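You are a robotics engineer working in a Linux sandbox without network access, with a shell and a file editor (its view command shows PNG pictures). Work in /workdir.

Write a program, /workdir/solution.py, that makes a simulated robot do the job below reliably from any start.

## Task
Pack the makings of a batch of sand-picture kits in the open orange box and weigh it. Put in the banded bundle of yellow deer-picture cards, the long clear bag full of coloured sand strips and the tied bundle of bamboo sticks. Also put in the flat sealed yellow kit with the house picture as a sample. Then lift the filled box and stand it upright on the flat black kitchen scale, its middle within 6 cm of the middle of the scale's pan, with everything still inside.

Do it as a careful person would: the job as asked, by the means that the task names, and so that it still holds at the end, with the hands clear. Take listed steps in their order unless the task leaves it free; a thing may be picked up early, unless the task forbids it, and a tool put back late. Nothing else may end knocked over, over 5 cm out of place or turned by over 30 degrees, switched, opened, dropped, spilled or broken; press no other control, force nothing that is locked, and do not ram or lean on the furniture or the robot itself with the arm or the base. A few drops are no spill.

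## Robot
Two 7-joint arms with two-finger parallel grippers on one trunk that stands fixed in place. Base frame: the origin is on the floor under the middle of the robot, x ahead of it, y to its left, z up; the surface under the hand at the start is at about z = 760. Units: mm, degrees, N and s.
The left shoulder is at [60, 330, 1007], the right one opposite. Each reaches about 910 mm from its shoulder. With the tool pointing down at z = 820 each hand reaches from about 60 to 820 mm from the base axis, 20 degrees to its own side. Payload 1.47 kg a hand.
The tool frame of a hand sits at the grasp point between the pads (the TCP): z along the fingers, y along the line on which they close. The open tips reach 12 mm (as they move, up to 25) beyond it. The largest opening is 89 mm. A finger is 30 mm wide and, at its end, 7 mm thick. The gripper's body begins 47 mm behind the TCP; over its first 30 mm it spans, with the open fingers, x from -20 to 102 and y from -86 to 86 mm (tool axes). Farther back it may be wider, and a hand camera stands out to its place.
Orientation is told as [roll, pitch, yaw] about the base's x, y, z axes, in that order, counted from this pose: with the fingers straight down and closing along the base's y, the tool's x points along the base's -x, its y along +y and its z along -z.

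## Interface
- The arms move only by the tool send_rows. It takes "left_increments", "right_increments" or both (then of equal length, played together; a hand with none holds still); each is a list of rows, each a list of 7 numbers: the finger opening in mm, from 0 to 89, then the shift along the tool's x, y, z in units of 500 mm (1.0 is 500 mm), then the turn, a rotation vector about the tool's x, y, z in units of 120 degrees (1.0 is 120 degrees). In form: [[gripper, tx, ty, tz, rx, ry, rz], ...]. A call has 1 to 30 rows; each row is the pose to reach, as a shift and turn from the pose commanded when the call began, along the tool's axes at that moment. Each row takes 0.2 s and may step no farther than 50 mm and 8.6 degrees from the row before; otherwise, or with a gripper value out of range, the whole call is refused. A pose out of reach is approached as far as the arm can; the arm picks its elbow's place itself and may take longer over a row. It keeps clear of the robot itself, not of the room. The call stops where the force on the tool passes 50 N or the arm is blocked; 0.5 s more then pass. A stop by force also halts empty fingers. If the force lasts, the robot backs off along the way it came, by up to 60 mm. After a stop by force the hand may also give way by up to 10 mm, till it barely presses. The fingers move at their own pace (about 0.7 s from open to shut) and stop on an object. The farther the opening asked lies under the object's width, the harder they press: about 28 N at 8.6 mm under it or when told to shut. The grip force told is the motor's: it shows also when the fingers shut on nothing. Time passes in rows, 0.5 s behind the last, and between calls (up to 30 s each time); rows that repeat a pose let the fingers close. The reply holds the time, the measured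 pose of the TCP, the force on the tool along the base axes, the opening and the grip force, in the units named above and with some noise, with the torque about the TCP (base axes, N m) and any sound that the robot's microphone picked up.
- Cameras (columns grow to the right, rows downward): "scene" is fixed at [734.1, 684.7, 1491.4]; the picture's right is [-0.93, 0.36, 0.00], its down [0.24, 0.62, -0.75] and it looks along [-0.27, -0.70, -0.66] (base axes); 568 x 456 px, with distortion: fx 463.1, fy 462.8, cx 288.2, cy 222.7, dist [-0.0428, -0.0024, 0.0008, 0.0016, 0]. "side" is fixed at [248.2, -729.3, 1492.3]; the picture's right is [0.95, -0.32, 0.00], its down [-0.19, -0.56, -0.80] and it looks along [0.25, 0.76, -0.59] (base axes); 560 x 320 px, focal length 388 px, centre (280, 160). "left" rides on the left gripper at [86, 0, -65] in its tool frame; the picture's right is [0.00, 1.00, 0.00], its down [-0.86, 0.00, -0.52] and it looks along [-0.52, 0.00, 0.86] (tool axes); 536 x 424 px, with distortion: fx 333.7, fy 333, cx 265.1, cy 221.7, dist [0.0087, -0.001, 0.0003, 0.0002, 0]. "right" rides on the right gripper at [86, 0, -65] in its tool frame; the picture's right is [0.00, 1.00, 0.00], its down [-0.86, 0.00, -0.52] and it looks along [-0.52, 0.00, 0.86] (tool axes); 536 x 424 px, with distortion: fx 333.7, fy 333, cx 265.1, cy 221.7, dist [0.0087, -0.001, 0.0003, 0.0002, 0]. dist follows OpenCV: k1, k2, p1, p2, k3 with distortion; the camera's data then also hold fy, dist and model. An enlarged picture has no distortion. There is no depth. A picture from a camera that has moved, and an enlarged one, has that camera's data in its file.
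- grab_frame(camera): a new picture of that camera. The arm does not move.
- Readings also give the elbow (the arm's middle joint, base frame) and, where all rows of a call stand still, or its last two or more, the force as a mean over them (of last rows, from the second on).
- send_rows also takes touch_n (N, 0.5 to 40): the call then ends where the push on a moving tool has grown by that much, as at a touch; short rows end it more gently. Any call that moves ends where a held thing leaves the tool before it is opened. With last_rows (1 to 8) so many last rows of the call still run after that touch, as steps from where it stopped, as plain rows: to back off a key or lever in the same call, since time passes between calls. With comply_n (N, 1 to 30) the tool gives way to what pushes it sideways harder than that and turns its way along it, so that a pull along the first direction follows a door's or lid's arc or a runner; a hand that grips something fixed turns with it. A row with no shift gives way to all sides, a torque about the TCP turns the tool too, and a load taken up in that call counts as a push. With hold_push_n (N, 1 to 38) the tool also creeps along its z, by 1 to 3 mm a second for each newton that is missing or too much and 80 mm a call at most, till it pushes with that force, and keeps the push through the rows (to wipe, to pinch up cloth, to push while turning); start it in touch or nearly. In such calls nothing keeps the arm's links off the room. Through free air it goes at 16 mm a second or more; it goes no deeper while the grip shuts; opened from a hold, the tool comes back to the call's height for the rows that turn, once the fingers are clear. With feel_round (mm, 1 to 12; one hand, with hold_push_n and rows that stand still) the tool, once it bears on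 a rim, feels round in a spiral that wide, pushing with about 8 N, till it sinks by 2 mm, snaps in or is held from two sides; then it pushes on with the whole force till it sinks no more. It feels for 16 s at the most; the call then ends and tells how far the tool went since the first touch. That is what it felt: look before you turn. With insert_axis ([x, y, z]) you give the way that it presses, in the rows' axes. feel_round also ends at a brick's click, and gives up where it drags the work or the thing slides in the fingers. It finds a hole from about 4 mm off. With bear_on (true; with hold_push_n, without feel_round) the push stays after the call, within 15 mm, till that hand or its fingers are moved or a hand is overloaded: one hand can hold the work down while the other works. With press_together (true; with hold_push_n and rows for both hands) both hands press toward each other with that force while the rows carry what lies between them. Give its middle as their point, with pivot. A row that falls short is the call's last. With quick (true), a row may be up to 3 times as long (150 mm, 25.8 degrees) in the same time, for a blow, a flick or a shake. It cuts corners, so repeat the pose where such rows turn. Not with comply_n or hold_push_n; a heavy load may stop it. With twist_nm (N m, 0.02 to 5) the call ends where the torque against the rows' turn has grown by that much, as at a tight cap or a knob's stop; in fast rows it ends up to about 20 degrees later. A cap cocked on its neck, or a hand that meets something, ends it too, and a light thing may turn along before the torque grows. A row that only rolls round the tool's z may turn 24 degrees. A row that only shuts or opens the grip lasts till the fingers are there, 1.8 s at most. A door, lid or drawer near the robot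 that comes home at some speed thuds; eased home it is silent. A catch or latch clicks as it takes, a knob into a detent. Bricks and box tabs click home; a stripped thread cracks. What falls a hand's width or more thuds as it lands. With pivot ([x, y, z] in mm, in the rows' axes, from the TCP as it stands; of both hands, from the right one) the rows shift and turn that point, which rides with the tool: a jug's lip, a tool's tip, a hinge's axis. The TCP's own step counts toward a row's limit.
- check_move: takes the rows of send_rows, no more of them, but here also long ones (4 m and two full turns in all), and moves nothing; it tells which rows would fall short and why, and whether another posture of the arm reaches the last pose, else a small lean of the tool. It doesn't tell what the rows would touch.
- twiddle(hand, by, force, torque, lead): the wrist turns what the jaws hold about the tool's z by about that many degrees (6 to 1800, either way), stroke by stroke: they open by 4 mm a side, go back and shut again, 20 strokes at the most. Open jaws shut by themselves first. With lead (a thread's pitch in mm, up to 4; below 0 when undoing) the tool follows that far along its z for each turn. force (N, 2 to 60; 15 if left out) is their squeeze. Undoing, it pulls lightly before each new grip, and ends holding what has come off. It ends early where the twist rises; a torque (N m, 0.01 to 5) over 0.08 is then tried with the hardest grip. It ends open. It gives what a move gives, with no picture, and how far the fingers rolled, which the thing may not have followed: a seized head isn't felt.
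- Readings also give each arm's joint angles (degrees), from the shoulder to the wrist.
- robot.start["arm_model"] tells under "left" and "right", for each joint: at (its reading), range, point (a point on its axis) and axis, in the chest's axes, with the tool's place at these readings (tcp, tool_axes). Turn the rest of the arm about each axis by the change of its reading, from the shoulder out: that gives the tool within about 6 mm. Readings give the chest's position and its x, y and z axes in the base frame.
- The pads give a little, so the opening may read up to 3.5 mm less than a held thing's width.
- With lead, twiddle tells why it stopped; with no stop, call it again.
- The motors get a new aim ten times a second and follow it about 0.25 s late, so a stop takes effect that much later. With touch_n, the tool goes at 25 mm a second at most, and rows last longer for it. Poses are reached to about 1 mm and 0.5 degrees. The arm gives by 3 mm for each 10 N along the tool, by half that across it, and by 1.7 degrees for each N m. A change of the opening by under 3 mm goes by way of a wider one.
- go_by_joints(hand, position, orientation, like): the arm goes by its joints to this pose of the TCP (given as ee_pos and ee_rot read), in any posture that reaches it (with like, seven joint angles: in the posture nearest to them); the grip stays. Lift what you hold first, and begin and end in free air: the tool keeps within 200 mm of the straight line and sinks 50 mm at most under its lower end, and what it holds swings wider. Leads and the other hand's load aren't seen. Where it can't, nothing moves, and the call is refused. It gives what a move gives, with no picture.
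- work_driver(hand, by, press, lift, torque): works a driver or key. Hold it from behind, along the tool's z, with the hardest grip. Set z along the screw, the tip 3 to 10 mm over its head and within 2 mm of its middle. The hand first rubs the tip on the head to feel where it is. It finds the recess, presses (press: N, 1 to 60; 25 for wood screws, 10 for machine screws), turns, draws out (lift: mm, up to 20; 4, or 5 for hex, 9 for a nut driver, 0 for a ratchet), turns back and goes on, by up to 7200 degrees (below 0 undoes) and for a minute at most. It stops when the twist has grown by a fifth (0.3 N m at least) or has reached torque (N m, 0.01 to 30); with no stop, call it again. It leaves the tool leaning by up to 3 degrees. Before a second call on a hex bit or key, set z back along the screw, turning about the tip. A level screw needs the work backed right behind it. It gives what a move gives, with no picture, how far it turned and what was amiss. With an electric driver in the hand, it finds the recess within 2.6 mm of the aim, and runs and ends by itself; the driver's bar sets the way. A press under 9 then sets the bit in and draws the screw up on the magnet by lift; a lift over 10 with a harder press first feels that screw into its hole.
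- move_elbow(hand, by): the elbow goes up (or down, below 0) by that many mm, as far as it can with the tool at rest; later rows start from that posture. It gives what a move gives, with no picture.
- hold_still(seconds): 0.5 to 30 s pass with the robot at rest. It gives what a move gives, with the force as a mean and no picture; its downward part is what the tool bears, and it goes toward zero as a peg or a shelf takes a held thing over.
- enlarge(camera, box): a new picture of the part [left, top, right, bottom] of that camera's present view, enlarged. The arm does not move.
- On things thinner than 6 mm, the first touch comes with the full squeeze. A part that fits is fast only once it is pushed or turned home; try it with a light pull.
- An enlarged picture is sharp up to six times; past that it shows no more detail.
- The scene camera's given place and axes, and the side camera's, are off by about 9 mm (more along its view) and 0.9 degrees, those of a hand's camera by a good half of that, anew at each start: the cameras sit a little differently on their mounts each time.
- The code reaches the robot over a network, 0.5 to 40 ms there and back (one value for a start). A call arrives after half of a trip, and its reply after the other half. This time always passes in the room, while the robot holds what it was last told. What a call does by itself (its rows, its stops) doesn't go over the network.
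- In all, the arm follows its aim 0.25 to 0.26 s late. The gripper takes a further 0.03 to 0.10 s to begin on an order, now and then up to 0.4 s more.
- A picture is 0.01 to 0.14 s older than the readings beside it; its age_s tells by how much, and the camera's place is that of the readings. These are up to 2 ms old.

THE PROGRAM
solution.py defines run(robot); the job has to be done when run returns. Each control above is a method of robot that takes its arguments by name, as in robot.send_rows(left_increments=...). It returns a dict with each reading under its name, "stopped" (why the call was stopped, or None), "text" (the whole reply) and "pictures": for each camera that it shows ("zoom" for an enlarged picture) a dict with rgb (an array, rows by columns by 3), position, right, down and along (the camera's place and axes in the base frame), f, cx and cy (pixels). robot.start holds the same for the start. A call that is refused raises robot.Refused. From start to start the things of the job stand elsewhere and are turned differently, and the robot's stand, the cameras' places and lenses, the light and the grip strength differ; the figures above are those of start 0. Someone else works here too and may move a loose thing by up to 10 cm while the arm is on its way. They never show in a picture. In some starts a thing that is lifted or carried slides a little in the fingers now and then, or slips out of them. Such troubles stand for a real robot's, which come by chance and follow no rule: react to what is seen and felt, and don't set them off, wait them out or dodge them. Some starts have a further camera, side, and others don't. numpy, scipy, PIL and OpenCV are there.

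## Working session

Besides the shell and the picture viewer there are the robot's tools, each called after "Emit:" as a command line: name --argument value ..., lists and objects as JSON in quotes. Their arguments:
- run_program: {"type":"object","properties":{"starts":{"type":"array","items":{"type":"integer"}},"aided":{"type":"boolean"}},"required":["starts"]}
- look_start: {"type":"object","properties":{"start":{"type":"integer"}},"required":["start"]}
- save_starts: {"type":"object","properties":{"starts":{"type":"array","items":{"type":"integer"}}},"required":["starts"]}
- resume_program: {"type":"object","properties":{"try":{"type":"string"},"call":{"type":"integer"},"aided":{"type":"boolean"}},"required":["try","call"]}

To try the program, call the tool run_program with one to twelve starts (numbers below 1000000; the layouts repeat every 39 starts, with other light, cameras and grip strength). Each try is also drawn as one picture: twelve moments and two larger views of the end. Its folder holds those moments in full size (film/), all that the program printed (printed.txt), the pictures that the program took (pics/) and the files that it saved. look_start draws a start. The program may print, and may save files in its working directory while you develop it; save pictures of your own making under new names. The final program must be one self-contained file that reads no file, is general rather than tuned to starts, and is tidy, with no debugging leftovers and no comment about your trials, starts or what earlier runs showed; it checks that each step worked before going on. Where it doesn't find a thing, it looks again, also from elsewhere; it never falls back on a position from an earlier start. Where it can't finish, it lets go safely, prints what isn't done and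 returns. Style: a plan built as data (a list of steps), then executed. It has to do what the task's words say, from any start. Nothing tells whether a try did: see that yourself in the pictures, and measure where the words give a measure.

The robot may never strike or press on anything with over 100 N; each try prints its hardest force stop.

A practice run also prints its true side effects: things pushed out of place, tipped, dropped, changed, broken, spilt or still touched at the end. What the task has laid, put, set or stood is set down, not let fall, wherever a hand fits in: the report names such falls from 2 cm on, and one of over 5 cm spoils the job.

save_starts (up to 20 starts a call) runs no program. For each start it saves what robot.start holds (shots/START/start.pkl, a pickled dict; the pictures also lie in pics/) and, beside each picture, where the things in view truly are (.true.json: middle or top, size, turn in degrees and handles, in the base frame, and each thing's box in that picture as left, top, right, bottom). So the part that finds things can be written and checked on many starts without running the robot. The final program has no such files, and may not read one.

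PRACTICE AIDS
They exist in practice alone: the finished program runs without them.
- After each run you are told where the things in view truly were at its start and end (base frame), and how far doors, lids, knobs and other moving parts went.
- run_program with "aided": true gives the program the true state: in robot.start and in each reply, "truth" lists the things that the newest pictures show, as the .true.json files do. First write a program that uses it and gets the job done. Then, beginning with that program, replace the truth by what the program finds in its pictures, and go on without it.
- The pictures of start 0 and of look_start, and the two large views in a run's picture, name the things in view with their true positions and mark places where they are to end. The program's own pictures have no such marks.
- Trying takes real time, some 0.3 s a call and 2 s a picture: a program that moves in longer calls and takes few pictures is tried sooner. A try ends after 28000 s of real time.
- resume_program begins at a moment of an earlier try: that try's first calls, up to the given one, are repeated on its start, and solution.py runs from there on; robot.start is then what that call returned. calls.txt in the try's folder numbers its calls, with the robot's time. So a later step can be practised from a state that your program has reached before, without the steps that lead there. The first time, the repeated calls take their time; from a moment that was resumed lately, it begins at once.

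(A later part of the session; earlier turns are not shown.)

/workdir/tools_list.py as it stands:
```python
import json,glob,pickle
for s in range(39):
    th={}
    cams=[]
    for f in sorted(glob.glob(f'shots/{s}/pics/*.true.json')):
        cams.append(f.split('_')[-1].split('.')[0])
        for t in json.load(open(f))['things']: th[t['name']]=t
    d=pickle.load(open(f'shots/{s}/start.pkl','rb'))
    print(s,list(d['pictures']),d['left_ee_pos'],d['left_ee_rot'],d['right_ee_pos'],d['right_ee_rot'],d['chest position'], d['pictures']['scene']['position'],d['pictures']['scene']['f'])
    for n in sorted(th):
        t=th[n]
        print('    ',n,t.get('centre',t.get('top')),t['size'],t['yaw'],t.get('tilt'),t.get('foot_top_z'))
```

```bash
cd /workdir; cat shots/2/pics/*.true.json; echo; sed -i "s/t\['size'\],t\['yaw'\]/t.get('size'),t.get('yaw')/" tools_list.py; python3 tools_list.py
```

```text
{"time_s": 0.0, "things": [{"name": "card bundle", "centre": [388.0, -361.0, 770.0], "size": [118.0, 77.0, 20.0], "yaw": 161.0, "tilt": 0, "foot_top_z": [760.0, 780.0]}, {"name": "orange delivery box", "centre": [739.0, -39.0, 815.0], "size": [250.0, 190.0, 110.0], "yaw": -74.0, "tilt": 0, "foot_top_z": [760.0, 870.0], "box": [46, 285, 259, 442]}, {"name": "bag of sand strips", "centre": [452.0, 8.0, 772.0], "size": [77.0, 158.0, 24.0], "yaw": -165.0, "tilt": 0, "foot_top_z": [760.0, 784.0], "box": [107, 129, 254, 220]}, {"name": "stick bundle", "centre": [650.0, 153.0, 792.0], "size": [31.0, 31.0, 64.0], "yaw": 106.0, "tilt": 0, "foot_top_z": [760.0, 824.0], "box": [286, 288, 309, 333]}, {"name": "stiff sealed kit", "centre": [425.0, 180.0, 764.0], "size": [136.0, 92.0, 7.0], "yaw": 165.0, "tilt": 0, "foot_top_z": [760.0, 767.0], "box": [278, 87, 388, 207]}, {"name": "kitchen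 scale pan", "top": [718.0, -290.0, 778.0], "size": [146.0, 140.0], "yaw": -90.0}, {"name": "kitchen scale tare button", "centre": [614.0, -345.0, 779.0], "handles": [[614.0, -345.0, 781.0]], "moves": "slides", "axis": [0.0, 0.0, -1.0], "now": -0.0, "shut_open": [0.0, 2.0]}]}{"time_s": 0.0, "things": [{"name": "card bundle", "centre": [388.0, -361.0, 770.0], "size": [118.0, 77.0, 20.0], "yaw": 161.0, "tilt": 0, "foot_top_z": [760.0, 780.0], "box": [73, 85, 154, 200]}, {"name": "orange delivery box", "centre": [739.0, -39.0, 815.0], "size": [250.0, 190.0, 110.0], "yaw": -74.0, "tilt": 0, "foot_top_z": [760.0, 870.0], "box": [262, 291, 411, 437]}, {"name": "bag of sand strips", "centre": [452.0, 8.0, 772.0], "size": [77.0, 158.0, 24.0], "yaw": -165.0, "tilt": 0, "foot_top_z": [760.0, 784.0], "box": [340, 151, 472, 234]}, {"name": "stick bundle", "centre": [650.0, 153.0, 792.0], "size": [31.0, 31.0, 64.0], "yaw": 106.0, "tilt": 0, "foot_top_z": [760.0, 824.0], "box": [457, 294, 498, 336]}, {"name": "stiff sealed kit", "centre": [425.0, 180.0, 764.0], "size": [136.0, 92.0, 7.0], "yaw": 165.0, "tilt": 0, "foot_top_z": [760.0, 767.0], "box": [480, 112, 549, 221]}, {"name": "kitchen scale pan", "top": [718.0, -290.0, 778.0], "size": [146.0, 140.0], "yaw": -90.0}, {"name": "kitchen scale tare button", "centre": [614.0, -345.0, 779.0], "handles": [[614.0, -345.0, 781.0]], "moves": "slides", "axis": [0.0, 0.0, -1.0], "now": -0.0, "shut_open": [0.0, 2.0], "box": [148, 285, 161, 295]}]}{"time_s": 0.0, "things": [{"name": "card bundle", "centre": [388.0, -361.0, 770.0], "size": [118.0, 77.0, 20.0], "yaw": 161.0, "tilt": 0, "foot_top_z": [760.0, 780.0], "box": [275, 159, 330, 188]}, {"name": "orange delivery box", "centre": [739.0, -39.0, 815.0], "size": [250.0, 190.0, 110.0], "yaw":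 -74.0, "tilt": 0, "foot_top_z": [760.0, 870.0], "box": [73, 189, 200, 334]}, {"name": "bag of sand strips", "centre": [452.0, 8.0, 772.0], "size": [77.0, 158.0, 24.0], "yaw": -165.0, "tilt": 0, "foot_top_z": [760.0, 784.0], "box": [263, 247, 331, 318]}, {"name": "stick bundle", "centre": [650.0, 153.0, 792.0], "size": [31.0, 31.0, 64.0], "yaw": 106.0, "tilt": 0, "foot_top_z": [760.0, 824.0], "box": [169, 326, 192, 364]}, {"name": "stiff sealed kit", "centre": [425.0, 180.0, 764.0], "size": [136.0, 92.0, 7.0], "yaw": 165.0, "tilt": 0, "foot_top_z": [760.0, 767.0], "box": [279, 333, 367, 387]}, {"name": "kitchen scale pan", "top": [718.0, -290.0, 778.0], "size": [146.0, 140.0], "yaw": -90.0}, {"name": "kitchen scale tare button", "centre": [614.0, -345.0, 779.0], "handles": [[614.0, -345.0, 781.0]], "moves": "slides", "axis": [0.0, 0.0, -1.0], "now": -0.0, "shut_open": [0.0, 2.0], "box": [206, 177, 214, 181]}]}{"time_s": 0.0, "things": [{"name": "card bundle", "centre": [388.0, -361.0, 770.0], "size": [118.0, 77.0, 20.0], "yaw": 161.0, "tilt": 0, "foot_top_z": [760.0, 780.0], "box": [186, 172, 224, 214]}, {"name": "orange delivery box", "centre": [739.0, -39.0, 815.0], "size": [250.0, 190.0, 110.0], "yaw": -74.0, "tilt": 0, "foot_top_z": [760.0, 870.0], "box": [329, 141, 428, 247]}, {"name": "bag of sand strips", "centre": [452.0, 8.0, 772.0], "size": [77.0, 158.0, 24.0], "yaw": -165.0, "tilt": 0, "foot_top_z": [760.0, 784.0], "box": [288, 126, 330, 163]}, {"name": "stick bundle", "centre": [650.0, 153.0, 792.0], "size": [31.0, 31.0, 64.0], "yaw": 106.0, "tilt": 0, "foot_top_z": [760.0, 824.0], "box": [383, 139, 394, 149]}, {"name": "stiff sealed kit", "centre": [425.0, 180.0, 764.0], "size": [136.0, 92.0, 7.0], "yaw": 165.0, "tilt": 0, "foot_top_z": [760.0, 767.0], "box":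 [319, 109, 355, 134]}, {"name": "kitchen scale pan", "top": [718.0, -290.0, 778.0], "size": [146.0, 140.0], "yaw": -90.0}, {"name": "kitchen scale tare button", "centre": [614.0, -345.0, 779.0], "handles": [[614.0, -345.0, 781.0]], "moves": "slides", "axis": [0.0, 0.0, -1.0], "now": -0.0, "shut_open": [0.0, 2.0], "box": [256, 234, 263, 241]}]}
0 ['scene', 'right', 'left', 'side'] [340.7, 192.6, 1116.1] [0.0, 0.0, 0.0] [377.0, -106.0, 1167.1] [0.0, 0.0, 0.0] [0.1, -0.1, 1007.0] [ 734.1  684.7 1491.4] 463.1
     bag of sand strips [351.0, 45.0, 772.0] [77.0, 158.0, 24.0] -4.0 0 [760.0, 784.0]
     card bundle [384.0, -177.0, 770.0] [118.0, 77.0, 20.0] 28.0 0 [760.0, 780.0]
     kitchen scale pan [668.0, -290.0, 778.0] [146.0, 140.0] -90.0 None None
     orange delivery box [711.0, 66.0, 815.0] [250.0, 190.0, 110.0] -8.0 0 [760.0, 870.0]
     stick bundle [794.0, 278.0, 792.0] [31.0, 31.0, 64.0] 36.0 0 [760.0, 824.0]
     stiff sealed kit [462.0, 237.0, 764.0] [136.0, 92.0, 7.0] 46.0 0 [760.0, 767.0]
1 ['scene', 'right', 'left', 'side'] [418.8, 198.0, 1109.9] [0.0, 0.0, 0.0] [360.8, -151.9, 1181.4] [0.0, 0.0, 0.0] [-0.1, -0.1, 1007.2] [ 805.8 -748.3 2044. ] 573.6
     bag of sand strips [508.0, 52.0, 772.0] [77.0, 158.0, 24.0] 17.0 0 [760.0, 784.0]
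     card bundle [478.0, -407.0, 770.0] [118.0, 77.0, 20.0] 1.0 0 [760.0, 780.0]
     kitchen scale pan [768.0, -240.0, 778.0] [146.0, 140.0] -90.0 None None
     orange delivery box [790.0, 40.0, 815.0] [250.0, 190.0, 110.0] -90.0 0 [760.0, 870.0]
     stick bundle [746.0, 227.0, 792.0] [31.0, 31.0, 64.0] 9.0 0 [760.0, 824.0]
     stiff sealed kit [505.0, 421.0, 764.0] [136.0, 92.0, 7.0] -84.0 0 [760.0, 767.0]
2 ['scene', 'right', 'left', 'side'] [376.8, 106.5, 1082.3] [0.0, 0.0, 0.0] [350.0, -174.9, 1097.4] [0.0, 0.0, 0.0] [-0.0, -0.0, 1007.0] [ 533.8  668.8 1438.6] 500.1
     bag of sand strips [452.0, 8.0, 772.0] [77.0, 158.0, 24.0] -165.0 0 [760.0, 784.0]
     card bundle [388.0, -361.0, 770.0] [118.0, 77.0, 20.0] 161.0 0 [760.0, 780.0]
     kitchen scale pan [718.0, -290.0, 778.0] [146.0, 140.0] -90.0 None None
     kitchen scale tare button [614.0, -345.0, 779.0] None None None None
     orange delivery box [739.0, -39.0, 815.0] [250.0, 190.0, 110.0] -74.0 0 [760.0, 870.0]
     stick bundle [650.0, 153.0, 792.0] [31.0, 31.0, 64.0] 106.0 0 [760.0, 824.0]
     stiff sealed kit [425.0, 180.0, 764.0] [136.0, 92.0, 7.0] 165.0 0 [760.0, 767.0]
3 ['scene', 'right', 'left', 'side'] [377.9, 102.0, 1088.2] [0.0, 0.0, 0.0] [345.8, -183.5, 1116.8] [0.0, 0.0, 0.0] [0.1, 0.1, 1006.9] [ 705.   507.6 1628.4] 433.8
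     bag of sand strips [473.0, -38.0, 772.0] [77.0, 158.0, 24.0] -58.0 0 [760.0, 784.0]
     card bundle [514.0, -389.0, 770.0] [118.0, 77.0, 20.0] -111.0 0 [760.0, 780.0]
     kitchen scale pan [718.0, -240.0, 778.0] [146.0, 140.0] -90.0 None None
     kitchen scale tare button [614.0, -295.0, 779.0] None None None None
     orange delivery box [740.0, 40.0, 815.0] [250.0, 190.0, 110.0] -90.0 0 [760.0, 870.0]
     stick bundle [793.0, 241.0, 792.0] [31.0, 31.0, 64.0] 6.0 0 [760.0, 824.0]
     stiff sealed kit [455.0, 159.0, 764.0] [136.0, 92.0, 7.0] 7.0 0 [760.0, 767.0]
4 ['scene', 'right', 'left', 'side'] [375.5, 111.9, 1166.0] [0.0, 0.0, 0.0] [417.7, -199.1, 1084.9] [0.0, 0.0, 0.0] [0.0, 0.1, 1007.1] [1053.5  394.5 1499.3] 444.5
     bag of sand strips [484.0, -50.0, 772.0] [77.0, 158.0, 24.0] -42.0 0 [760.0, 784.0]
     card bundle [365.0, -378.0, 770.0] [118.0, 77.0, 20.0] -163.0 0 [760.0, 780.0]
     kitchen scale [650.0, -290.0, 769.0] [170.0, 220.0, 18.0] -90.0 0 [760.0, 778.0]
     kitchen scale pan [668.0, -290.0, 778.0] [146.0, 140.0] -90.0 None None
     kitchen scale tare button [564.0, -345.0, 779.0] None None None None
     orange delivery box [690.0, -10.0, 815.0] [250.0, 190.0, 110.0] -90.0 0 [760.0, 870.0]
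     stick bundle [743.0, 278.0, 792.0] [31.0, 31.0, 64.0] 170.0 0 [760.0, 824.0]
     stiff sealed kit [361.0, 135.0, 764.0] [136.0, 92.0, 7.0] -35.0 0 [760.0, 767.0]
5 ['scene', 'right', 'left', 'side'] [365.8, 140.1, 1086.7] [0.0, 0.0, 0.0] [352.0, -171.5, 1135.4] [0.0, 0.0, 0.0] [-0.2, -0.2, 1007.1] [ 790.1  463.9 1583.3] 505.6
     bag of sand strips [599.0, -34.0, 772.0] [77.0, 158.0, 24.0] -4.0 0 [760.0, 784.0]
     card bundle [446.0, -387.0, 770.0] [118.0, 77.0, 20.0] 114.0 0 [760.0, 780.0]
     kitchen scale pan [718.0, -290.0, 778.0] [146.0, 140.0] -90.0 None None
     orange delivery box [755.0, -5.0, 815.0] [250.0, 190.0, 110.0] -89.0 0 [760.0, 870.0]
     stick bundle [616.0, 177.0, 792.0] [31.0, 31.0, 64.0] 143.0 0 [760.0, 824.0]
     stiff sealed kit [444.0, 144.0, 764.0] [136.0, 92.0, 7.0] -92.0 0 [760.0, 767.0]
6 ['scene', 'right', 'left', 'side'] [394.9, 241.4, 1107.3] [0.0, 0.0, 0.0] [375.1, -112.0, 1142.2] [0.0, 0.0, 0.0] [0.1, 0.0, 1006.9] [ 921.8 -428.  1663.8] 420.3
     bag of sand strips [486.0, 55.0, 772.0] [77.0, 158.0, 24.0] 104.0 0 [760.0, 784.0]
     card bundle [487.0, -140.0, 770.0] [118.0, 77.0, 20.0] 12.0 0 [760.0, 780.0]
     kitchen scale pan [718.0, -240.0, 778.0] [146.0, 140.0] -90.0 None None
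     orange delivery box [740.0, 40.0, 815.0] [250.0, 190.0, 110.0] -90.0 0 [760.0, 870.0]
     stick bundle [841.0, 229.0, 792.0] [31.0, 31.0, 64.0] -31.0 0 [760.0, 824.0]
     stiff sealed kit [440.0, 264.0, 764.0] [136.0, 92.0, 7.0] 111.0 0 [760.0, 767.0]
7 ['scene', 'right', 'left', 'side'] [370.4, 127.2, 1140.1] [0.0, 0.0, 0.0] [353.9, -166.8, 1144.9] [0.0, 0.0, 0.0] [-0.1, -0.1, 1007.1] [ 667.5 -605.9 1683.2] 421.7
     bag of sand strips [419.0, 114.0, 772.0] [77.0, 158.0, 24.0] 78.0 0 [760.0, 784.0]
     card bundle [448.0, -270.0, 770.0] [118.0, 77.0, 20.0] -140.0 0 [760.0, 780.0]
     kitchen scale pan [718.0, -290.0, 778.0] [146.0, 140.0] -90.0 None None
     orange delivery box [695.0, 14.0, 815.0] [250.0, 190.0, 110.0] -75.0 0 [760.0, 870.0]
     stick bundle [625.0, 194.0, 792.0] [31.0, 31.0, 64.0] -43.0 0 [760.0, 824.0]
     stiff sealed kit [459.0, 317.0, 764.0] [136.0, 92.0, 7.0] 85.0 0 [760.0, 767.0]
8 ['scene', 'right', 'left', 'side'] [373.3, 119.2, 1163.6] [0.0, 0.0, 0.0] [360.1, -154.4, 1123.2] [0.0, 0.0, 0.0] [0.1, -0.1, 1007.1] [ 715.4  527.1 1649.9] 511.9
     bag of sand strips [518.0, -52.0, 772.0] [77.0, 158.0, 24.0] 60.0 0 [760.0, 784.0]
     card bundle [384.0, -242.0, 770.0] [118.0, 77.0, 20.0] -111.0 0 [760.0, 780.0]
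     kitchen scale pan [718.0, -290.0, 778.0] [146.0, 140.0] -90.0 None None
     orange delivery box [741.0, -36.0, 815.0] [250.0, 190.0, 110.0] 77.0 0 [760.0, 870.0]
     stick bundle [696.0, 240.0, 792.0] [31.0, 31.0, 64.0] 141.0 0 [760.0, 824.0]
     stiff sealed kit [436.0, 119.0, 764.0] [136.0, 92.0, 7.0] 118.0 0 [760.0, 767.0]
9 ['scene', 'right', 'left', 'side'] [355.2, 165.0, 1096.5] [0.0, 0.0, 0.0] [364.1, -144.6, 1187.4] [0.0, 0.0, 0.0] [-0.3, 0.0, 1007.0] [ 742.   589.7 1579.3] 474.9
     bag of sand strips [525.0, 77.0, 772.0] [77.0, 158.0, 24.0] -3.0 0 [760.0, 784.0]
     card bundle [384.0, -275.0, 770.0] [118.0, 77.0, 20.0] -174.0 0 [760.0, 780.0]
     kitchen scale pan [668.0, -290.0, 778.0] [146.0, 140.0] -90.0 None None
     orange delivery box [690.0, -10.0, 815.0] [250.0, 190.0, 110.0] -90.0 0 [760.0, 870.0]
     stick bundle [635.0, 258.0, 792.0] [31.0, 31.0, 64.0] 63.0 0 [760.0, 824.0]
     stiff sealed kit [344.0, 141.0, 764.0] [136.0, 92.0, 7.0] 108.0 0 [760.0, 767.0]
10 ['scene', 'right', 'left', 'side'] [359.6, 154.6, 1187.5] [0.0, 0.0, 0.0] [369.5, -130.1, 1091.8] [0.0, 0.0, 0.0] [0.0, 0.1, 1006.9] [ 702.6  628.3 1552.3] 477.4
     bag of sand strips [451.0, -4.0, 772.0] [77.0, 158.0, 24.0] -140.0 0 [760.0, 784.0]
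     card bundle [416.0, -286.0, 770.0] [118.0, 77.0, 20.0] -138.0 0 [760.0, 780.0]
     kitchen scale [650.0, -240.0, 769.0] [170.0, 220.0, 18.0] -90.0 0 [760.0, 778.0]
     kitchen scale pan [668.0, -240.0, 778.0] [146.0, 140.0] -90.0 None None
     kitchen scale tare button [564.0, -295.0, 779.0] None None None None
     orange delivery box [693.0, 103.0, 815.0] [250.0, 190.0, 110.0] -91.0 0 [760.0, 870.0]
     stick bundle [651.0, 308.0, 792.0] [31.0, 31.0, 64.0] 93.0 0 [760.0, 824.0]
     stiff sealed kit [481.0, 257.0, 764.0] [136.0, 92.0, 7.0] -78.0 0 [760.0, 767.0]
11 ['scene', 'right', 'left', 'side'] [368.2, 133.3, 1131.8] [0.0, 0.0, 0.0] [364.5, -143.2, 1178.2] [0.0, 0.0, 0.0] [-0.1, 0.0, 1007.0] [ 968.4  459.7 1577.7] 498.0
     bag of sand strips [349.0, -8.0, 772.0] [77.0, 158.0, 24.0] 12.0 0 [760.0, 784.0]
     card bundle [472.0, -373.0, 770.0] [118.0, 77.0, 20.0] -105.0 0 [760.0, 780.0]
     kitchen scale pan [668.0, -290.0, 778.0] [146.0, 140.0] -90.0 None None
     orange delivery box [690.0, -10.0, 815.0] [250.0, 190.0, 110.0] -90.0 0 [760.0, 870.0]
     stick bundle [647.0, 154.0, 792.0] [31.0, 31.0, 64.0] -14.0 0 [760.0, 824.0]
     stiff sealed kit [425.0, 288.0, 764.0] [136.0, 92.0, 7.0] 142.0 0 [760.0, 767.0]
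12 ['scene', 'right', 'left', 'side'] [362.8, 147.3, 1127.4] [0.0, 0.0, 0.0] [380.1, -93.5, 1151.9] [0.0, 0.0, 0.0] [0.0, 0.1, 1007.1] [ 912.2 -641.4 1533. ] 426.3
     bag of sand strips [376.0, 65.0, 772.0] [77.0, 158.0, 24.0] 175.0 0 [760.0, 784.0]
     card bundle [464.0, -201.0, 770.0] [118.0, 77.0, 20.0] -11.0 0 [760.0, 780.0]
     kitchen scale pan [718.0, -290.0, 778.0] [146.0, 140.0] -90.0 None None
     orange delivery box [653.0, 119.0, 815.0] [250.0, 190.0, 110.0] 2.0 0 [760.0, 870.0]
     stick bundle [815.0, 249.0, 792.0] [31.0, 31.0, 64.0] -70.0 0 [760.0, 824.0]
     stiff sealed kit [451.0, 238.0, 764.0] [136.0, 92.0, 7.0] -88.0 0 [760.0, 767.0]
13 ['scene', 'right', 'left', 'side'] [365.5, 140.8, 1138.6] [0.0, 0.0, 0.0] [405.5, -222.6, 1090.1] [0.0, 0.0, 0.0] [0.1, -0.0, 1007.0] [  766.6 -1015.3  1703.2] 590.3
     bag of sand strips [471.0, -82.0, 772.0] [77.0, 158.0, 24.0] 1.0 0 [760.0, 784.0]
     card bundle [460.0, -300.0, 770.0] [118.0, 77.0, 20.0] -22.0 0 [760.0, 780.0]
     kitchen scale pan [768.0, -240.0, 778.0] [146.0, 140.0] -90.0 None None
     kitchen scale tare button [664.0, -295.0, 779.0] None None None None
     orange delivery box [790.0, 40.0, 815.0] [250.0, 190.0, 110.0] -90.0 0 [760.0, 870.0]
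     stick bundle [731.0, 289.0, 792.0] [31.0, 31.0, 64.0] -148.0 0 [760.0, 824.0]
     stiff sealed kit [596.0, 150.0, 764.0] [136.0, 92.0, 7.0] -40.0 0 [760.0, 767.0]
14 ['scene', 'right', 'left', 'side'] [354.1, 167.7, 1118.4] [0.0, 0.0, 0.0] [358.5, -157.9, 1151.9] [0.0, 0.0, 0.0] [-0.1, -0.1, 1006.8] [ 750.7 -663.4 1511.1] 445.6
     bag of sand strips [404.0, 13.0, 772.0] [77.0, 158.0, 24.0] 82.0 0 [760.0, 784.0]
< truncated lines 109-139 >
...'right', 'left', 'side'] [343.1, 188.9, 1115.8] [0.0, 0.0, 0.0] [382.8, -82.6, 1162.8] [0.0, 0.0, 0.0] [-0.1, 0.1, 1007.0] [1018.2  643.7 1415.8] 554.9
     bag of sand strips [468.0, 52.0, 772.0] [77.0, 158.0, 24.0] -46.0 0 [760.0, 784.0]
     card bundle [400.0, -239.0, 770.0] [118.0, 77.0, 20.0] -94.0 0 [760.0, 780.0]
     kitchen scale pan [668.0, -240.0, 778.0] [146.0, 140.0] -90.0 None None
     orange delivery box [738.0, 127.0, 815.0] [250.0, 190.0, 110.0] 82.0 0 [760.0, 870.0]
     stick bundle [587.0, 261.0, 792.0] [31.0, 31.0, 64.0] 160.0 0 [760.0, 824.0]
     stiff sealed kit [456.0, 313.0, 764.0] [136.0, 92.0, 7.0] 101.0 0 [760.0, 767.0]
19 ['scene', 'right', 'left', 'side'] [372.6, 121.0, 1146.0] [0.0, 0.0, 0.0] [359.0, -156.3, 1158.7] [0.0, 0.0, 0.0] [0.1, -0.1, 1007.0] [ 643.7 -707.1 1568.4] 447.2
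     bag of sand strips [498.0, 4.0, 772.0] [77.0, 158.0, 24.0] -11.0 0 [760.0, 784.0]
     card bundle [386.0, -253.0, 770.0] [118.0, 77.0, 20.0] 96.0 0 [760.0, 780.0]
     kitchen scale pan [668.0, -290.0, 778.0] [146.0, 140.0] -90.0 None None
     orange delivery box [689.0, 40.0, 815.0] [250.0, 190.0, 110.0] -83.0 0 [760.0, 870.0]
     stick bundle [616.0, 244.0, 792.0] [31.0, 31.0, 64.0] -107.0 0 [760.0, 824.0]
     stiff sealed kit [457.0, 217.0, 764.0] [136.0, 92.0, 7.0] 38.0 0 [760.0, 767.0]
20 ['scene', 'right', 'left', 'side'] [366.6, 137.5, 1164.0] [0.0, 0.0, 0.0] [364.5, -142.7, 1167.8] [0.0, 0.0, 0.0] [0.1, -0.2, 1007.0] [ 750.3 -743.3 1457.6] 436.7
     bag of sand strips [431.0, 86.0, 772.0] [77.0, 158.0, 24.0] -156.0 0 [760.0, 784.0]
     card bundle [407.0, -318.0, 770.0] [118.0, 77.0, 20.0] -164.0 0 [760.0, 780.0]
     kitchen scale pan [718.0, -240.0, 778.0] [146.0, 140.0] -90.0 None None
     orange delivery box [712.0, -20.0, 815.0] [250.0, 190.0, 110.0] 171.0 0 [760.0, 870.0]
     stick bundle [637.0, 278.0, 792.0] [31.0, 31.0, 64.0] -5.0 0 [760.0, 824.0]
     stiff sealed kit [509.0, 237.0, 764.0] [136.0, 92.0, 7.0] 1.0 0 [760.0, 767.0]
21 ['scene', 'right', 'left', 'side'] [348.5, 178.9, 1177.7] [0.0, 0.0, 0.0] [363.3, -146.4, 1121.9] [0.0, 0.0, 0.0] [0.0, -0.1, 1007.1] [ 954.   451.4 1669. ] 463.1
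     bag of sand strips [405.0, 18.0, 772.0] [77.0, 158.0, 24.0] -165.0 0 [760.0, 784.0]
     card bundle [373.0, -166.0, 770.0] [118.0, 77.0, 20.0] 71.0 0 [760.0, 780.0]
     kitchen scale pan [668.0, -290.0, 778.0] [146.0, 140.0] -90.0 None None
     kitchen scale tare button [564.0, -345.0, 779.0] None None None None
     orange delivery box [723.0, 25.0, 815.0] [250.0, 190.0, 110.0] 84.0 0 [760.0, 870.0]
     stick bundle [789.0, 261.0, 792.0] [31.0, 31.0, 64.0] -44.0 0 [760.0, 824.0]
     stiff sealed kit [453.0, 330.0, 764.0] [136.0, 92.0, 7.0] -158.0 0 [760.0, 767.0]
22 ['scene', 'right', 'left', 'side'] [315.1, 233.0, 1183.3] [0.0, 0.0, 0.0] [378.0, -102.0, 1134.6] [0.0, 0.0, 0.0] [-0.1, 0.2, 1006.9] [1078.1  254.7 1672.7] 549.0
     bag of sand strips [393.0, 68.0, 772.0] [77.0, 158.0, 24.0] 112.0 0 [760.0, 784.0]
     card bundle [396.0, -124.0, 770.0] [118.0, 77.0, 20.0] 176.0 0 [760.0, 780.0]
     kitchen scale pan [668.0, -240.0, 778.0] [146.0, 140.0] -90.0 None None
     kitchen scale tare button [564.0, -295.0, 779.0] None None None None
     orange delivery box [671.0, 96.0, 815.0] [250.0, 190.0, 110.0] 161.0 0 [760.0, 870.0]
     stick bundle [594.0, 291.0, 792.0] [31.0, 31.0, 64.0] 180.0 0 [760.0, 824.0]
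     stiff sealed kit [374.0, 356.0, 764.0] [136.0, 92.0, 7.0] -44.0 0 [760.0, 767.0]
23 ['scene', 'right', 'left', 'side'] [373.1, 273.5, 1133.4] [0.0, 0.0, 0.0] [371.3, -124.2, 1124.4] [0.0, 0.0, 0.0] [-0.1, 0.1, 1006.9] [ 894.3  913.7 1875.5] 590.3
     bag of sand strips [482.0, 37.0, 772.0] [77.0, 158.0, 24.0] 157.0 0 [760.0, 784.0]
     card bundle [400.0, -240.0, 770.0] [118.0, 77.0, 20.0] 120.0 0 [760.0, 780.0]
     kitchen scale pan [718.0, -190.0, 778.0] [146.0, 140.0] -90.0 None None
     kitchen scale tare button [614.0, -245.0, 779.0] None None None None
     orange delivery box [738.0, 144.0, 815.0] [250.0, 190.0, 110.0] -93.0 0 [760.0, 870.0]
     stick bundle [768.0, 338.0, 792.0] [31.0, 31.0, 64.0] 122.0 0 [760.0, 824.0]
     stiff sealed kit [517.0, 393.0, 764.0] [136.0, 92.0, 7.0] 45.0 0 [760.0, 767.0]
24 ['scene', 'right', 'left', 'side'] [344.1, 186.5, 1164.8] [0.0, 0.0, 0.0] [367.4, -135.5, 1159.5] [0.0, 0.0, 0.0] [0.1, -0.1, 1006.9] [1146.8   17.5 1661.5] 475.9
     bag of sand strips [484.0, 129.0, 772.0] [77.0, 158.0, 24.0] -103.0 0 [760.0, 784.0]
     card bundle [409.0, -134.0, 770.0] [118.0, 77.0, 20.0] 180.0 0 [760.0, 780.0]
     kitchen scale pan [718.0, -240.0, 778.0] [146.0, 140.0] -90.0 None None
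     orange delivery box [757.0, 96.0, 815.0] [250.0, 190.0, 110.0] -4.0 0 [760.0, 870.0]
     stick bundle [816.0, 317.0, 792.0] [31.0, 31.0, 64.0] -22.0 0 [760.0, 824.0]
     stiff sealed kit [529.0, 321.0, 764.0] [136.0, 92.0, 7.0] -158.0 0 [760.0, 767.0]
25 ['scene', 'right', 'left', 'side'] [389.8, 249.3, 1101.6] [0.0, 0.0, 0.0] [372.6, -120.4, 1189.2] [0.0, 0.0, 0.0] [-0.1, 0.4, 1006.9] [ 801.7 -650.9 1531.4] 450.2
     bag of sand strips [451.0, 138.0, 772.0] [77.0, 158.0, 24.0] 44.0 0 [760.0, 784.0]
     card bundle [465.0, -294.0, 770.0] [118.0, 77.0, 20.0] 92.0 0 [760.0, 780.0]
     kitchen scale pan [718.0, -190.0, 778.0] [146.0, 140.0] -90.0 None None
     orange delivery box [729.0, 56.0, 815.0] [250.0, 190.0, 110.0] -175.0 0 [760.0, 870.0]
     stick bundle [806.0, 278.0, 792.0] [31.0, 31.0, 64.0] 13.0 0 [760.0, 824.0]
     stiff sealed kit [470.0, 358.0, 764.0] [136.0, 92.0, 7.0] 159.0 0 [760.0, 767.0]
26 ['scene', 'right', 'left', 'side'] [364.6, 143.2, 1147.7] [0.0, 0.0, 0.0] [349.7, -175.8, 1186.6] [0.0, 0.0, 0.0] [-0.0, -0.1, 1006.9] [ 811.5  400.2 1642.9] 433.0
     bag of sand strips [425.0, 70.0, 772.0] [77.0, 158.0, 24.0] 94.0 0 [760.0, 784.0]
     card bundle [463.0, -361.0, 770.0] [118.0, 77.0, 20.0] -76.0 0 [760.0, 780.0]
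     kitchen scale pan [668.0, -190.0, 778.0] [146.0, 140.0] -90.0 None None
     orange delivery box [656.0, 47.0, 815.0] [250.0, 190.0, 110.0] -8.0 0 [760.0, 870.0]
     stick bundle [665.0, 265.0, 792.0] [31.0, 31.0, 64.0] -158.0 0 [760.0, 824.0]
     stiff sealed kit [481.0, 243.0, 764.0] [136.0, 92.0, 7.0] -178.0 0 [760.0, 767.0]
27 ['scene', 'right', 'left', 'side'] [372.1, 122.1, 1094.8] [0.0, 0.0, 0.0] [421.1, -191.5, 1087.6] [0.0, 0.0, 0.0] [0.0, -0.1, 1006.9] [1092.9 -111.  1703. ] 475.8
     bag of sand strips [469.0, -19.0, 772.0] [77.0, 158.0, 24.0] 92.0 0 [760.0, 784.0]
     card bundle [455.0, -244.0, 770.0] [118.0, 77.0, 20.0] -83.0 0 [760.0, 780.0]
     kitchen scale pan [768.0, -240.0, 778.0] [146.0, 140.0] -90.0 None None
     kitchen scale tare button [664.0, -295.0, 779.0] None None None None
     orange delivery box [790.0, 40.0, 815.0] [250.0, 190.0, 110.0] -90.0 0 [760.0, 870.0]
     stick bundle [865.0, 254.0, 792.0] [31.0, 31.0, 64.0] -23.0 0 [760.0, 824.0]
     stiff sealed kit [572.0, 233.0, 764.0] [136.0, 92.0, 7.0] 42.0 0 [760.0, 767.0]
28 ['scene', 'right', 'left', 'side'] [364.5, 143.1, 1088.7] [0.0, 0.0, 0.0] [342.8, -188.7, 1180.0] [0.0, 0.0, 0.0] [-0.0, 0.0, 1007.0] [ 684.5 -632.  1670.9] 429.0
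     bag of sand strips [492.0, -158.0, 772.0] [77.0, 158.0, 24.0] 147.0 0 [760.0, 784.0]
     card bundle [555.0, -409.0, 770.0] [118.0, 77.0, 20.0] -174.0 0 [760.0, 780.0]
     kitchen scale pan [718.0, -240.0, 778.0] [146.0, 140.0] -90.0 None None
     orange delivery box [740.0, 40.0, 815.0] [250.0, 190.0, 110.0] -90.0 0 [760.0, 870.0]
     stick bundle [735.0, 235.0, 792.0] [31.0, 31.0, 64.0] -53.0 0 [760.0, 824.0]
     stiff sealed kit [449.0, 255.0, 764.0] [136.0, 92.0, 7.0] 153.0 0 [760.0, 767.0]
29 ['scene', 'right', 'left', 'side'] [361.3, 151.1, 1110.2] [0.0, 0.0, 0.0] [370.8, -125.4, 1179.6] [0.0, 0.0, 0.0] [-0.1, -0.1, 1006.8] [ 355.9 1020.1 1770.9] 590.3
     bag of sand strips [477.0, 44.0, 772.0] [77.0, 158.0, 24.0] -95.0 0 [760.0, 784.0]
     card bundle [510.0, -130.0, 770.0] [118.0, 77.0, 20.0] -62.0 0 [760.0, 780.0]
     kitchen scale pan [718.0, -240.0, 778.0] [146.0, 140.0] -90.0 None None
     orange delivery box [727.0, 18.0, 815.0] [250.0, 190.0, 110.0] 111.0 0 [760.0, 870.0]
     stick bundle [827.0, 309.0, 792.0] [31.0, 31.0, 64.0] 164.0 0 [760.0, 824.0]
     stiff sealed kit [451.0, 315.0, 764.0] [136.0, 92.0, 7.0] 73.0 0 [760.0, 767.0]
30 ['scene', 'right', 'left', 'side'] [365.6, 140.0, 1122.2] [0.0, 0.0, 0.0] [342.7, -189.5, 1136.4] [0.0, 0.0, 0.0] [0.0, 0.1, 1007.1] [ 912.1 -927.9 1739.7] 590.3
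     bag of sand strips [491.0, -16.0, 772.0] [77.0, 158.0, 24.0] 83.0 0 [760.0, 784.0]
     card bundle [436.0, -201.0, 770.0] [118.0, 77.0, 20.0] -141.0 0 [760.0, 780.0]
     kitchen scale pan [668.0, -290.0, 778.0] [146.0, 140.0] -90.0 None None
     kitchen scale tare button [564.0, -345.0, 779.0] None None None None
     orange delivery box [705.0, -42.0, 815.0] [250.0, 190.0, 110.0] 99.0 0 [760.0, 870.0]
     stick bundle [793.0, 177.0, 792.0] [31.0, 31.0, 64.0] 94.0 0 [760.0, 824.0]
     stiff sealed kit [479.0, 132.0, 764.0] [136.0, 92.0, 7.0] -29.0 0 [760.0, 767.0]
31 ['scene', 'right', 'left', 'side'] [310.9, 238.2, 1188.5] [0.0, 0.0, 0.0] [380.7, -92.0, 1083.0] [0.0, 0.0, 0.0] [0.0, 0.0, 1006.9] [ 586.2  679.2 1723.9] 463.3
     bag of sand strips [505.0, 86.0, 772.0] [77.0, 158.0, 24.0] -163.0 0 [760.0, 784.0]
     card bundle [457.0, -110.0, 770.0] [118.0, 77.0, 20.0] 96.0 0 [760.0, 780.0]
     kitchen scale [650.0, -190.0, 769.0] [170.0, 220.0, 18.0] -90.0 0 [760.0, 778.0]
     kitchen scale pan [668.0, -190.0, 778.0] [146.0, 140.0] -90.0 None None
     kitchen scale tare button [564.0, -245.0, 779.0] None None None None
     orange delivery box [683.0, 117.0, 815.0] [250.0, 190.0, 110.0] -86.0 0 [760.0, 870.0]
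     stick bundle [719.0, 286.0, 792.0] [31.0, 31.0, 64.0] -104.0 0 [760.0, 824.0]
     stiff sealed kit [485.0, 424.0, 764.0] [136.0, 92.0, 7.0] 40.0 0 [760.0, 767.0]
32 ['scene', 'right', 'left', 'side'] [372.6, 120.6, 1179.0] [0.0, 0.0, 0.0] [362.2, -149.1, 1175.7] [0.0, 0.0, 0.0] [-0.1, -0.1, 1007.0] [ 677.8  615.9 1494.8] 516.9
     bag of sand strips [520.0, -55.0, 772.0] [77.0, 158.0, 24.0] 61.0 0 [760.0, 784.0]
     card bundle [538.0, -210.0, 770.0] [118.0, 77.0, 20.0] 121.0 0 [760.0, 780.0]
     kitchen scale pan [768.0, -290.0, 778.0] [146.0, 140.0] -90.0 None None
     orange delivery box [790.0, -10.0, 815.0] [250.0, 190.0, 110.0] -90.0 0 [760.0, 870.0]
     stick bundle [721.0, 184.0, 792.0] [31.0, 31.0, 64.0] -147.0 0 [760.0, 824.0]
     stiff sealed kit [571.0, 125.0, 764.0] [136.0, 92.0, 7.0] -167.0 0 [760.0, 767.0]
33 ['scene', 'right', 'left', 'side'] [339.9, 194.5, 1149.0] [0.0, 0.0, 0.0] [361.5, -150.6, 1130.2] [0.0, 0.0, 0.0] [0.1, 0.2, 1006.9] [ 749.4 -765.4 1471.2] 428.0
     bag of sand strips [445.0, 46.0, 772.0] [77.0, 158.0, 24.0] 108.0 0 [760.0, 784.0]
     card bundle [443.0, -137.0, 770.0] [118.0, 77.0, 20.0] -13.0 0 [760.0, 780.0]
     kitchen scale pan [718.0, -290.0, 778.0] [146.0, 140.0] -90.0 None None
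     orange delivery box [706.0, 0.0, 815.0] [250.0, 190.0, 110.0] -90.0 0 [760.0, 870.0]
     stick bundle [745.0, 257.0, 792.0] [31.0, 31.0, 64.0] 57.0 0 [760.0, 824.0]
     stiff sealed kit [552.0, 356.0, 764.0] [136.0, 92.0, 7.0] -87.0 0 [760.0, 767.0]
34 ['scene', 'right', 'left', 'side'] [358.5, 157.5, 1179.9] [0.0, 0.0, 0.0] [372.0, -122.7, 1087.1] [0.0, 0.0, 0.0] [-0.1, 0.1, 1007.1] [ 967.5  314.5 1679.8] 466.9
     bag of sand strips [407.0, -19.0, 772.0] [77.0, 158.0, 24.0] 18.0 0 [760.0, 784.0]
     card bundle [336.0, -205.0, 770.0] [118.0, 77.0, 20.0] 173.0 0 [760.0, 780.0]
     kitchen scale [650.0, -240.0, 769.0] [170.0, 220.0, 18.0] -90.0 0 [760.0, 778.0]
     kitchen scale pan [668.0, -240.0, 778.0] [146.0, 140.0] -90.0 None None
     kitchen scale tare button [564.0, -295.0, 779.0] None None None None
     orange delivery box [685.0, 2.0, 815.0] [250.0, 190.0, 110.0] 90.0 0 [760.0, 870.0]
     stick bundle [727.0, 230.0, 792.0] [31.0, 31.0, 64.0] -22.0 0 [760.0, 824.0]
     stiff sealed kit [501.0, 264.0, 764.0] [136.0, 92.0, 7.0] 77.0 0 [760.0, 767.0]
35 ['scene', 'right', 'left', 'side'] [403.4, 226.7, 1089.7] [0.0, -0.1, 0.0] [377.8, -102.3, 1187.6] [0.0, 0.0, 0.0] [0.1, 0.1, 1006.9] [ 826.   844.  1499.9] 469.3
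     bag of sand strips [574.0, 46.0, 772.0] [77.0, 158.0, 24.0] 123.0 0 [760.0, 784.0]
     card bundle [477.0, -178.0, 770.0] [118.0, 77.0, 20.0] -153.0 0 [760.0, 780.0]
     kitchen scale pan [768.0, -240.0, 778.0] [146.0, 140.0] -90.0 None None
     orange delivery box [790.0, 40.0, 815.0] [250.0, 190.0, 110.0] -90.0 0 [760.0, 870.0]
     stick bundle [756.0, 203.0, 792.0] [31.0, 31.0, 64.0] 139.0 0 [760.0, 824.0]
     stiff sealed kit [589.0, 393.0, 764.0] [136.0, 92.0, 7.0] -72.0 0 [760.0, 767.0]
36 ['scene', 'right', 'left', 'side'] [478.3, 252.1, 1088.1] [0.0, 0.0, 0.0] [376.9, -106.3, 1174.1] [0.0, 0.0, 0.0] [-0.2, -0.1, 1006.8] [ 871.4  789.9 2040.6] 578.9
     bag of sand strips [442.0, -44.0, 772.0] [77.0, 158.0, 24.0] -155.0 0 [760.0, 784.0]
     card bundle [438.0, -315.0, 770.0] [118.0, 77.0, 20.0] -123.0 0 [760.0, 780.0]
     kitchen scale pan [718.0, -240.0, 778.0] [146.0, 140.0] -90.0 None None
     orange delivery box [695.0, 85.0, 815.0] [250.0, 190.0, 110.0] -7.0 0 [760.0, 870.0]
     stick bundle [844.0, 272.0, 792.0] [31.0, 31.0, 64.0] 170.0 0 [760.0, 824.0]
     stiff sealed kit [506.0, 466.0, 764.0] [136.0, 92.0, 7.0] -40.0 0 [760.0, 767.0]
37 ['scene', 'right', 'left', 'side'] [374.6, 114.0, 1088.1] [0.0, 0.0, 0.0] [355.0, -165.2, 1145.7] [0.0, 0.0, 0.0] [0.1, -0.0, 1006.9] [1057.6  394.8 1448. ] 475.8
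     bag of sand strips [494.0, 4.0, 772.0] [77.0, 158.0, 24.0] -31.0 0 [760.0, 784.0]
     card bundle [369.0, -217.0, 770.0] [118.0, 77.0, 20.0] 72.0 0 [760.0, 780.0]
     kitchen scale pan [668.0, -240.0, 778.0] [146.0, 140.0] -90.0 None None
     kitchen scale tare button [564.0, -295.0, 779.0] None None None None
     orange delivery box [690.0, 40.0, 815.0] [250.0, 190.0, 110.0] -90.0 0 [760.0, 870.0]
     stick bundle [725.0, 212.0, 792.0] [31.0, 31.0, 64.0] -3.0 0 [760.0, 824.0]
     stiff sealed kit [329.0, 61.0, 764.0] [136.0, 92.0, 7.0] 83.0 0 [760.0, 767.0]
38 ['scene', 'right', 'left', 'side'] [366.2, 138.6, 1141.5] [0.0, 0.0, 0.0] [421.0, -267.2, 1085.7] [0.0, 0.0, 0.0] [0.1, 0.0, 1007.1] [ 600.7 -808.6 1464.7] 485.5
     bag of sand strips [507.0, -101.0, 772.0] [77.0, 158.0, 24.0] -103.0 0 [760.0, 784.0]
     card bundle [443.0, -249.0, 770.0] [118.0, 77.0, 20.0] -141.0 0 [760.0, 780.0]
     kitchen scale pan [768.0, -290.0, 778.0] [146.0, 140.0] -90.0 None None
     kitchen scale tare button [664.0, -345.0, 779.0] None None None None
     orange delivery box [807.0, -52.0, 815.0] [250.0, 190.0, 110.0] -96.0 0 [760.0, 870.0]
     stick bundle [672.0, 155.0, 792.0] [31.0, 31.0, 64.0] -100.0 0 [760.0, 824.0]
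     stiff sealed kit [448.0, 267.0, 764.0] [136.0, 92.0, 7.0] -75.0 0 [760.0, 767.0]
```

```bash
cd /workdir; mkdir -p v; cat > mont.py <<'E'
import sys,pickle,numpy as np,cv2
def sheet(ims,cols,labels=None):
    h=max(i.shape[0] for i in ims); w=max(i.shape[1] for i in ims)
    rows=(len(ims)+cols-1)//cols
    S=np.zeros((rows*h,cols*w,3),np.uint8)
    for k,i in enumerate(ims):
        r,c=divmod(k,cols); S[r*h:r*h+i.shape[0],c*w:c*w+i.shape[1]]=i
        if labels: cv2.putText(S,str(labels[k]),(c*w+5,r*h+20),0,0.7,(255,0,0),2)
    return S
def save(p,rgb): cv2.imwrite(p,rgb[...,::-1])
if __name__=='__main__':
    cam=sys.argv[1]; ss=[int(a) for a in sys.argv[3:]]
    ims=[pickle.load(open(f'shots/{s}/start.pkl','rb'))['pictures'][cam]['rgb'] for s in ss]
    save(sys.argv[2],sheet(ims,3,ss))
E
python3 mont.py scene v/a.png 0 1 2 3 4 5 6 7 8; python3 mont.py left v/b.png 0 1 2 3 4 5 6 7 8;  python3 mont.py right v/c.png 0 1 2 3 4 5 6 7 8
```

```text
(no output)
```

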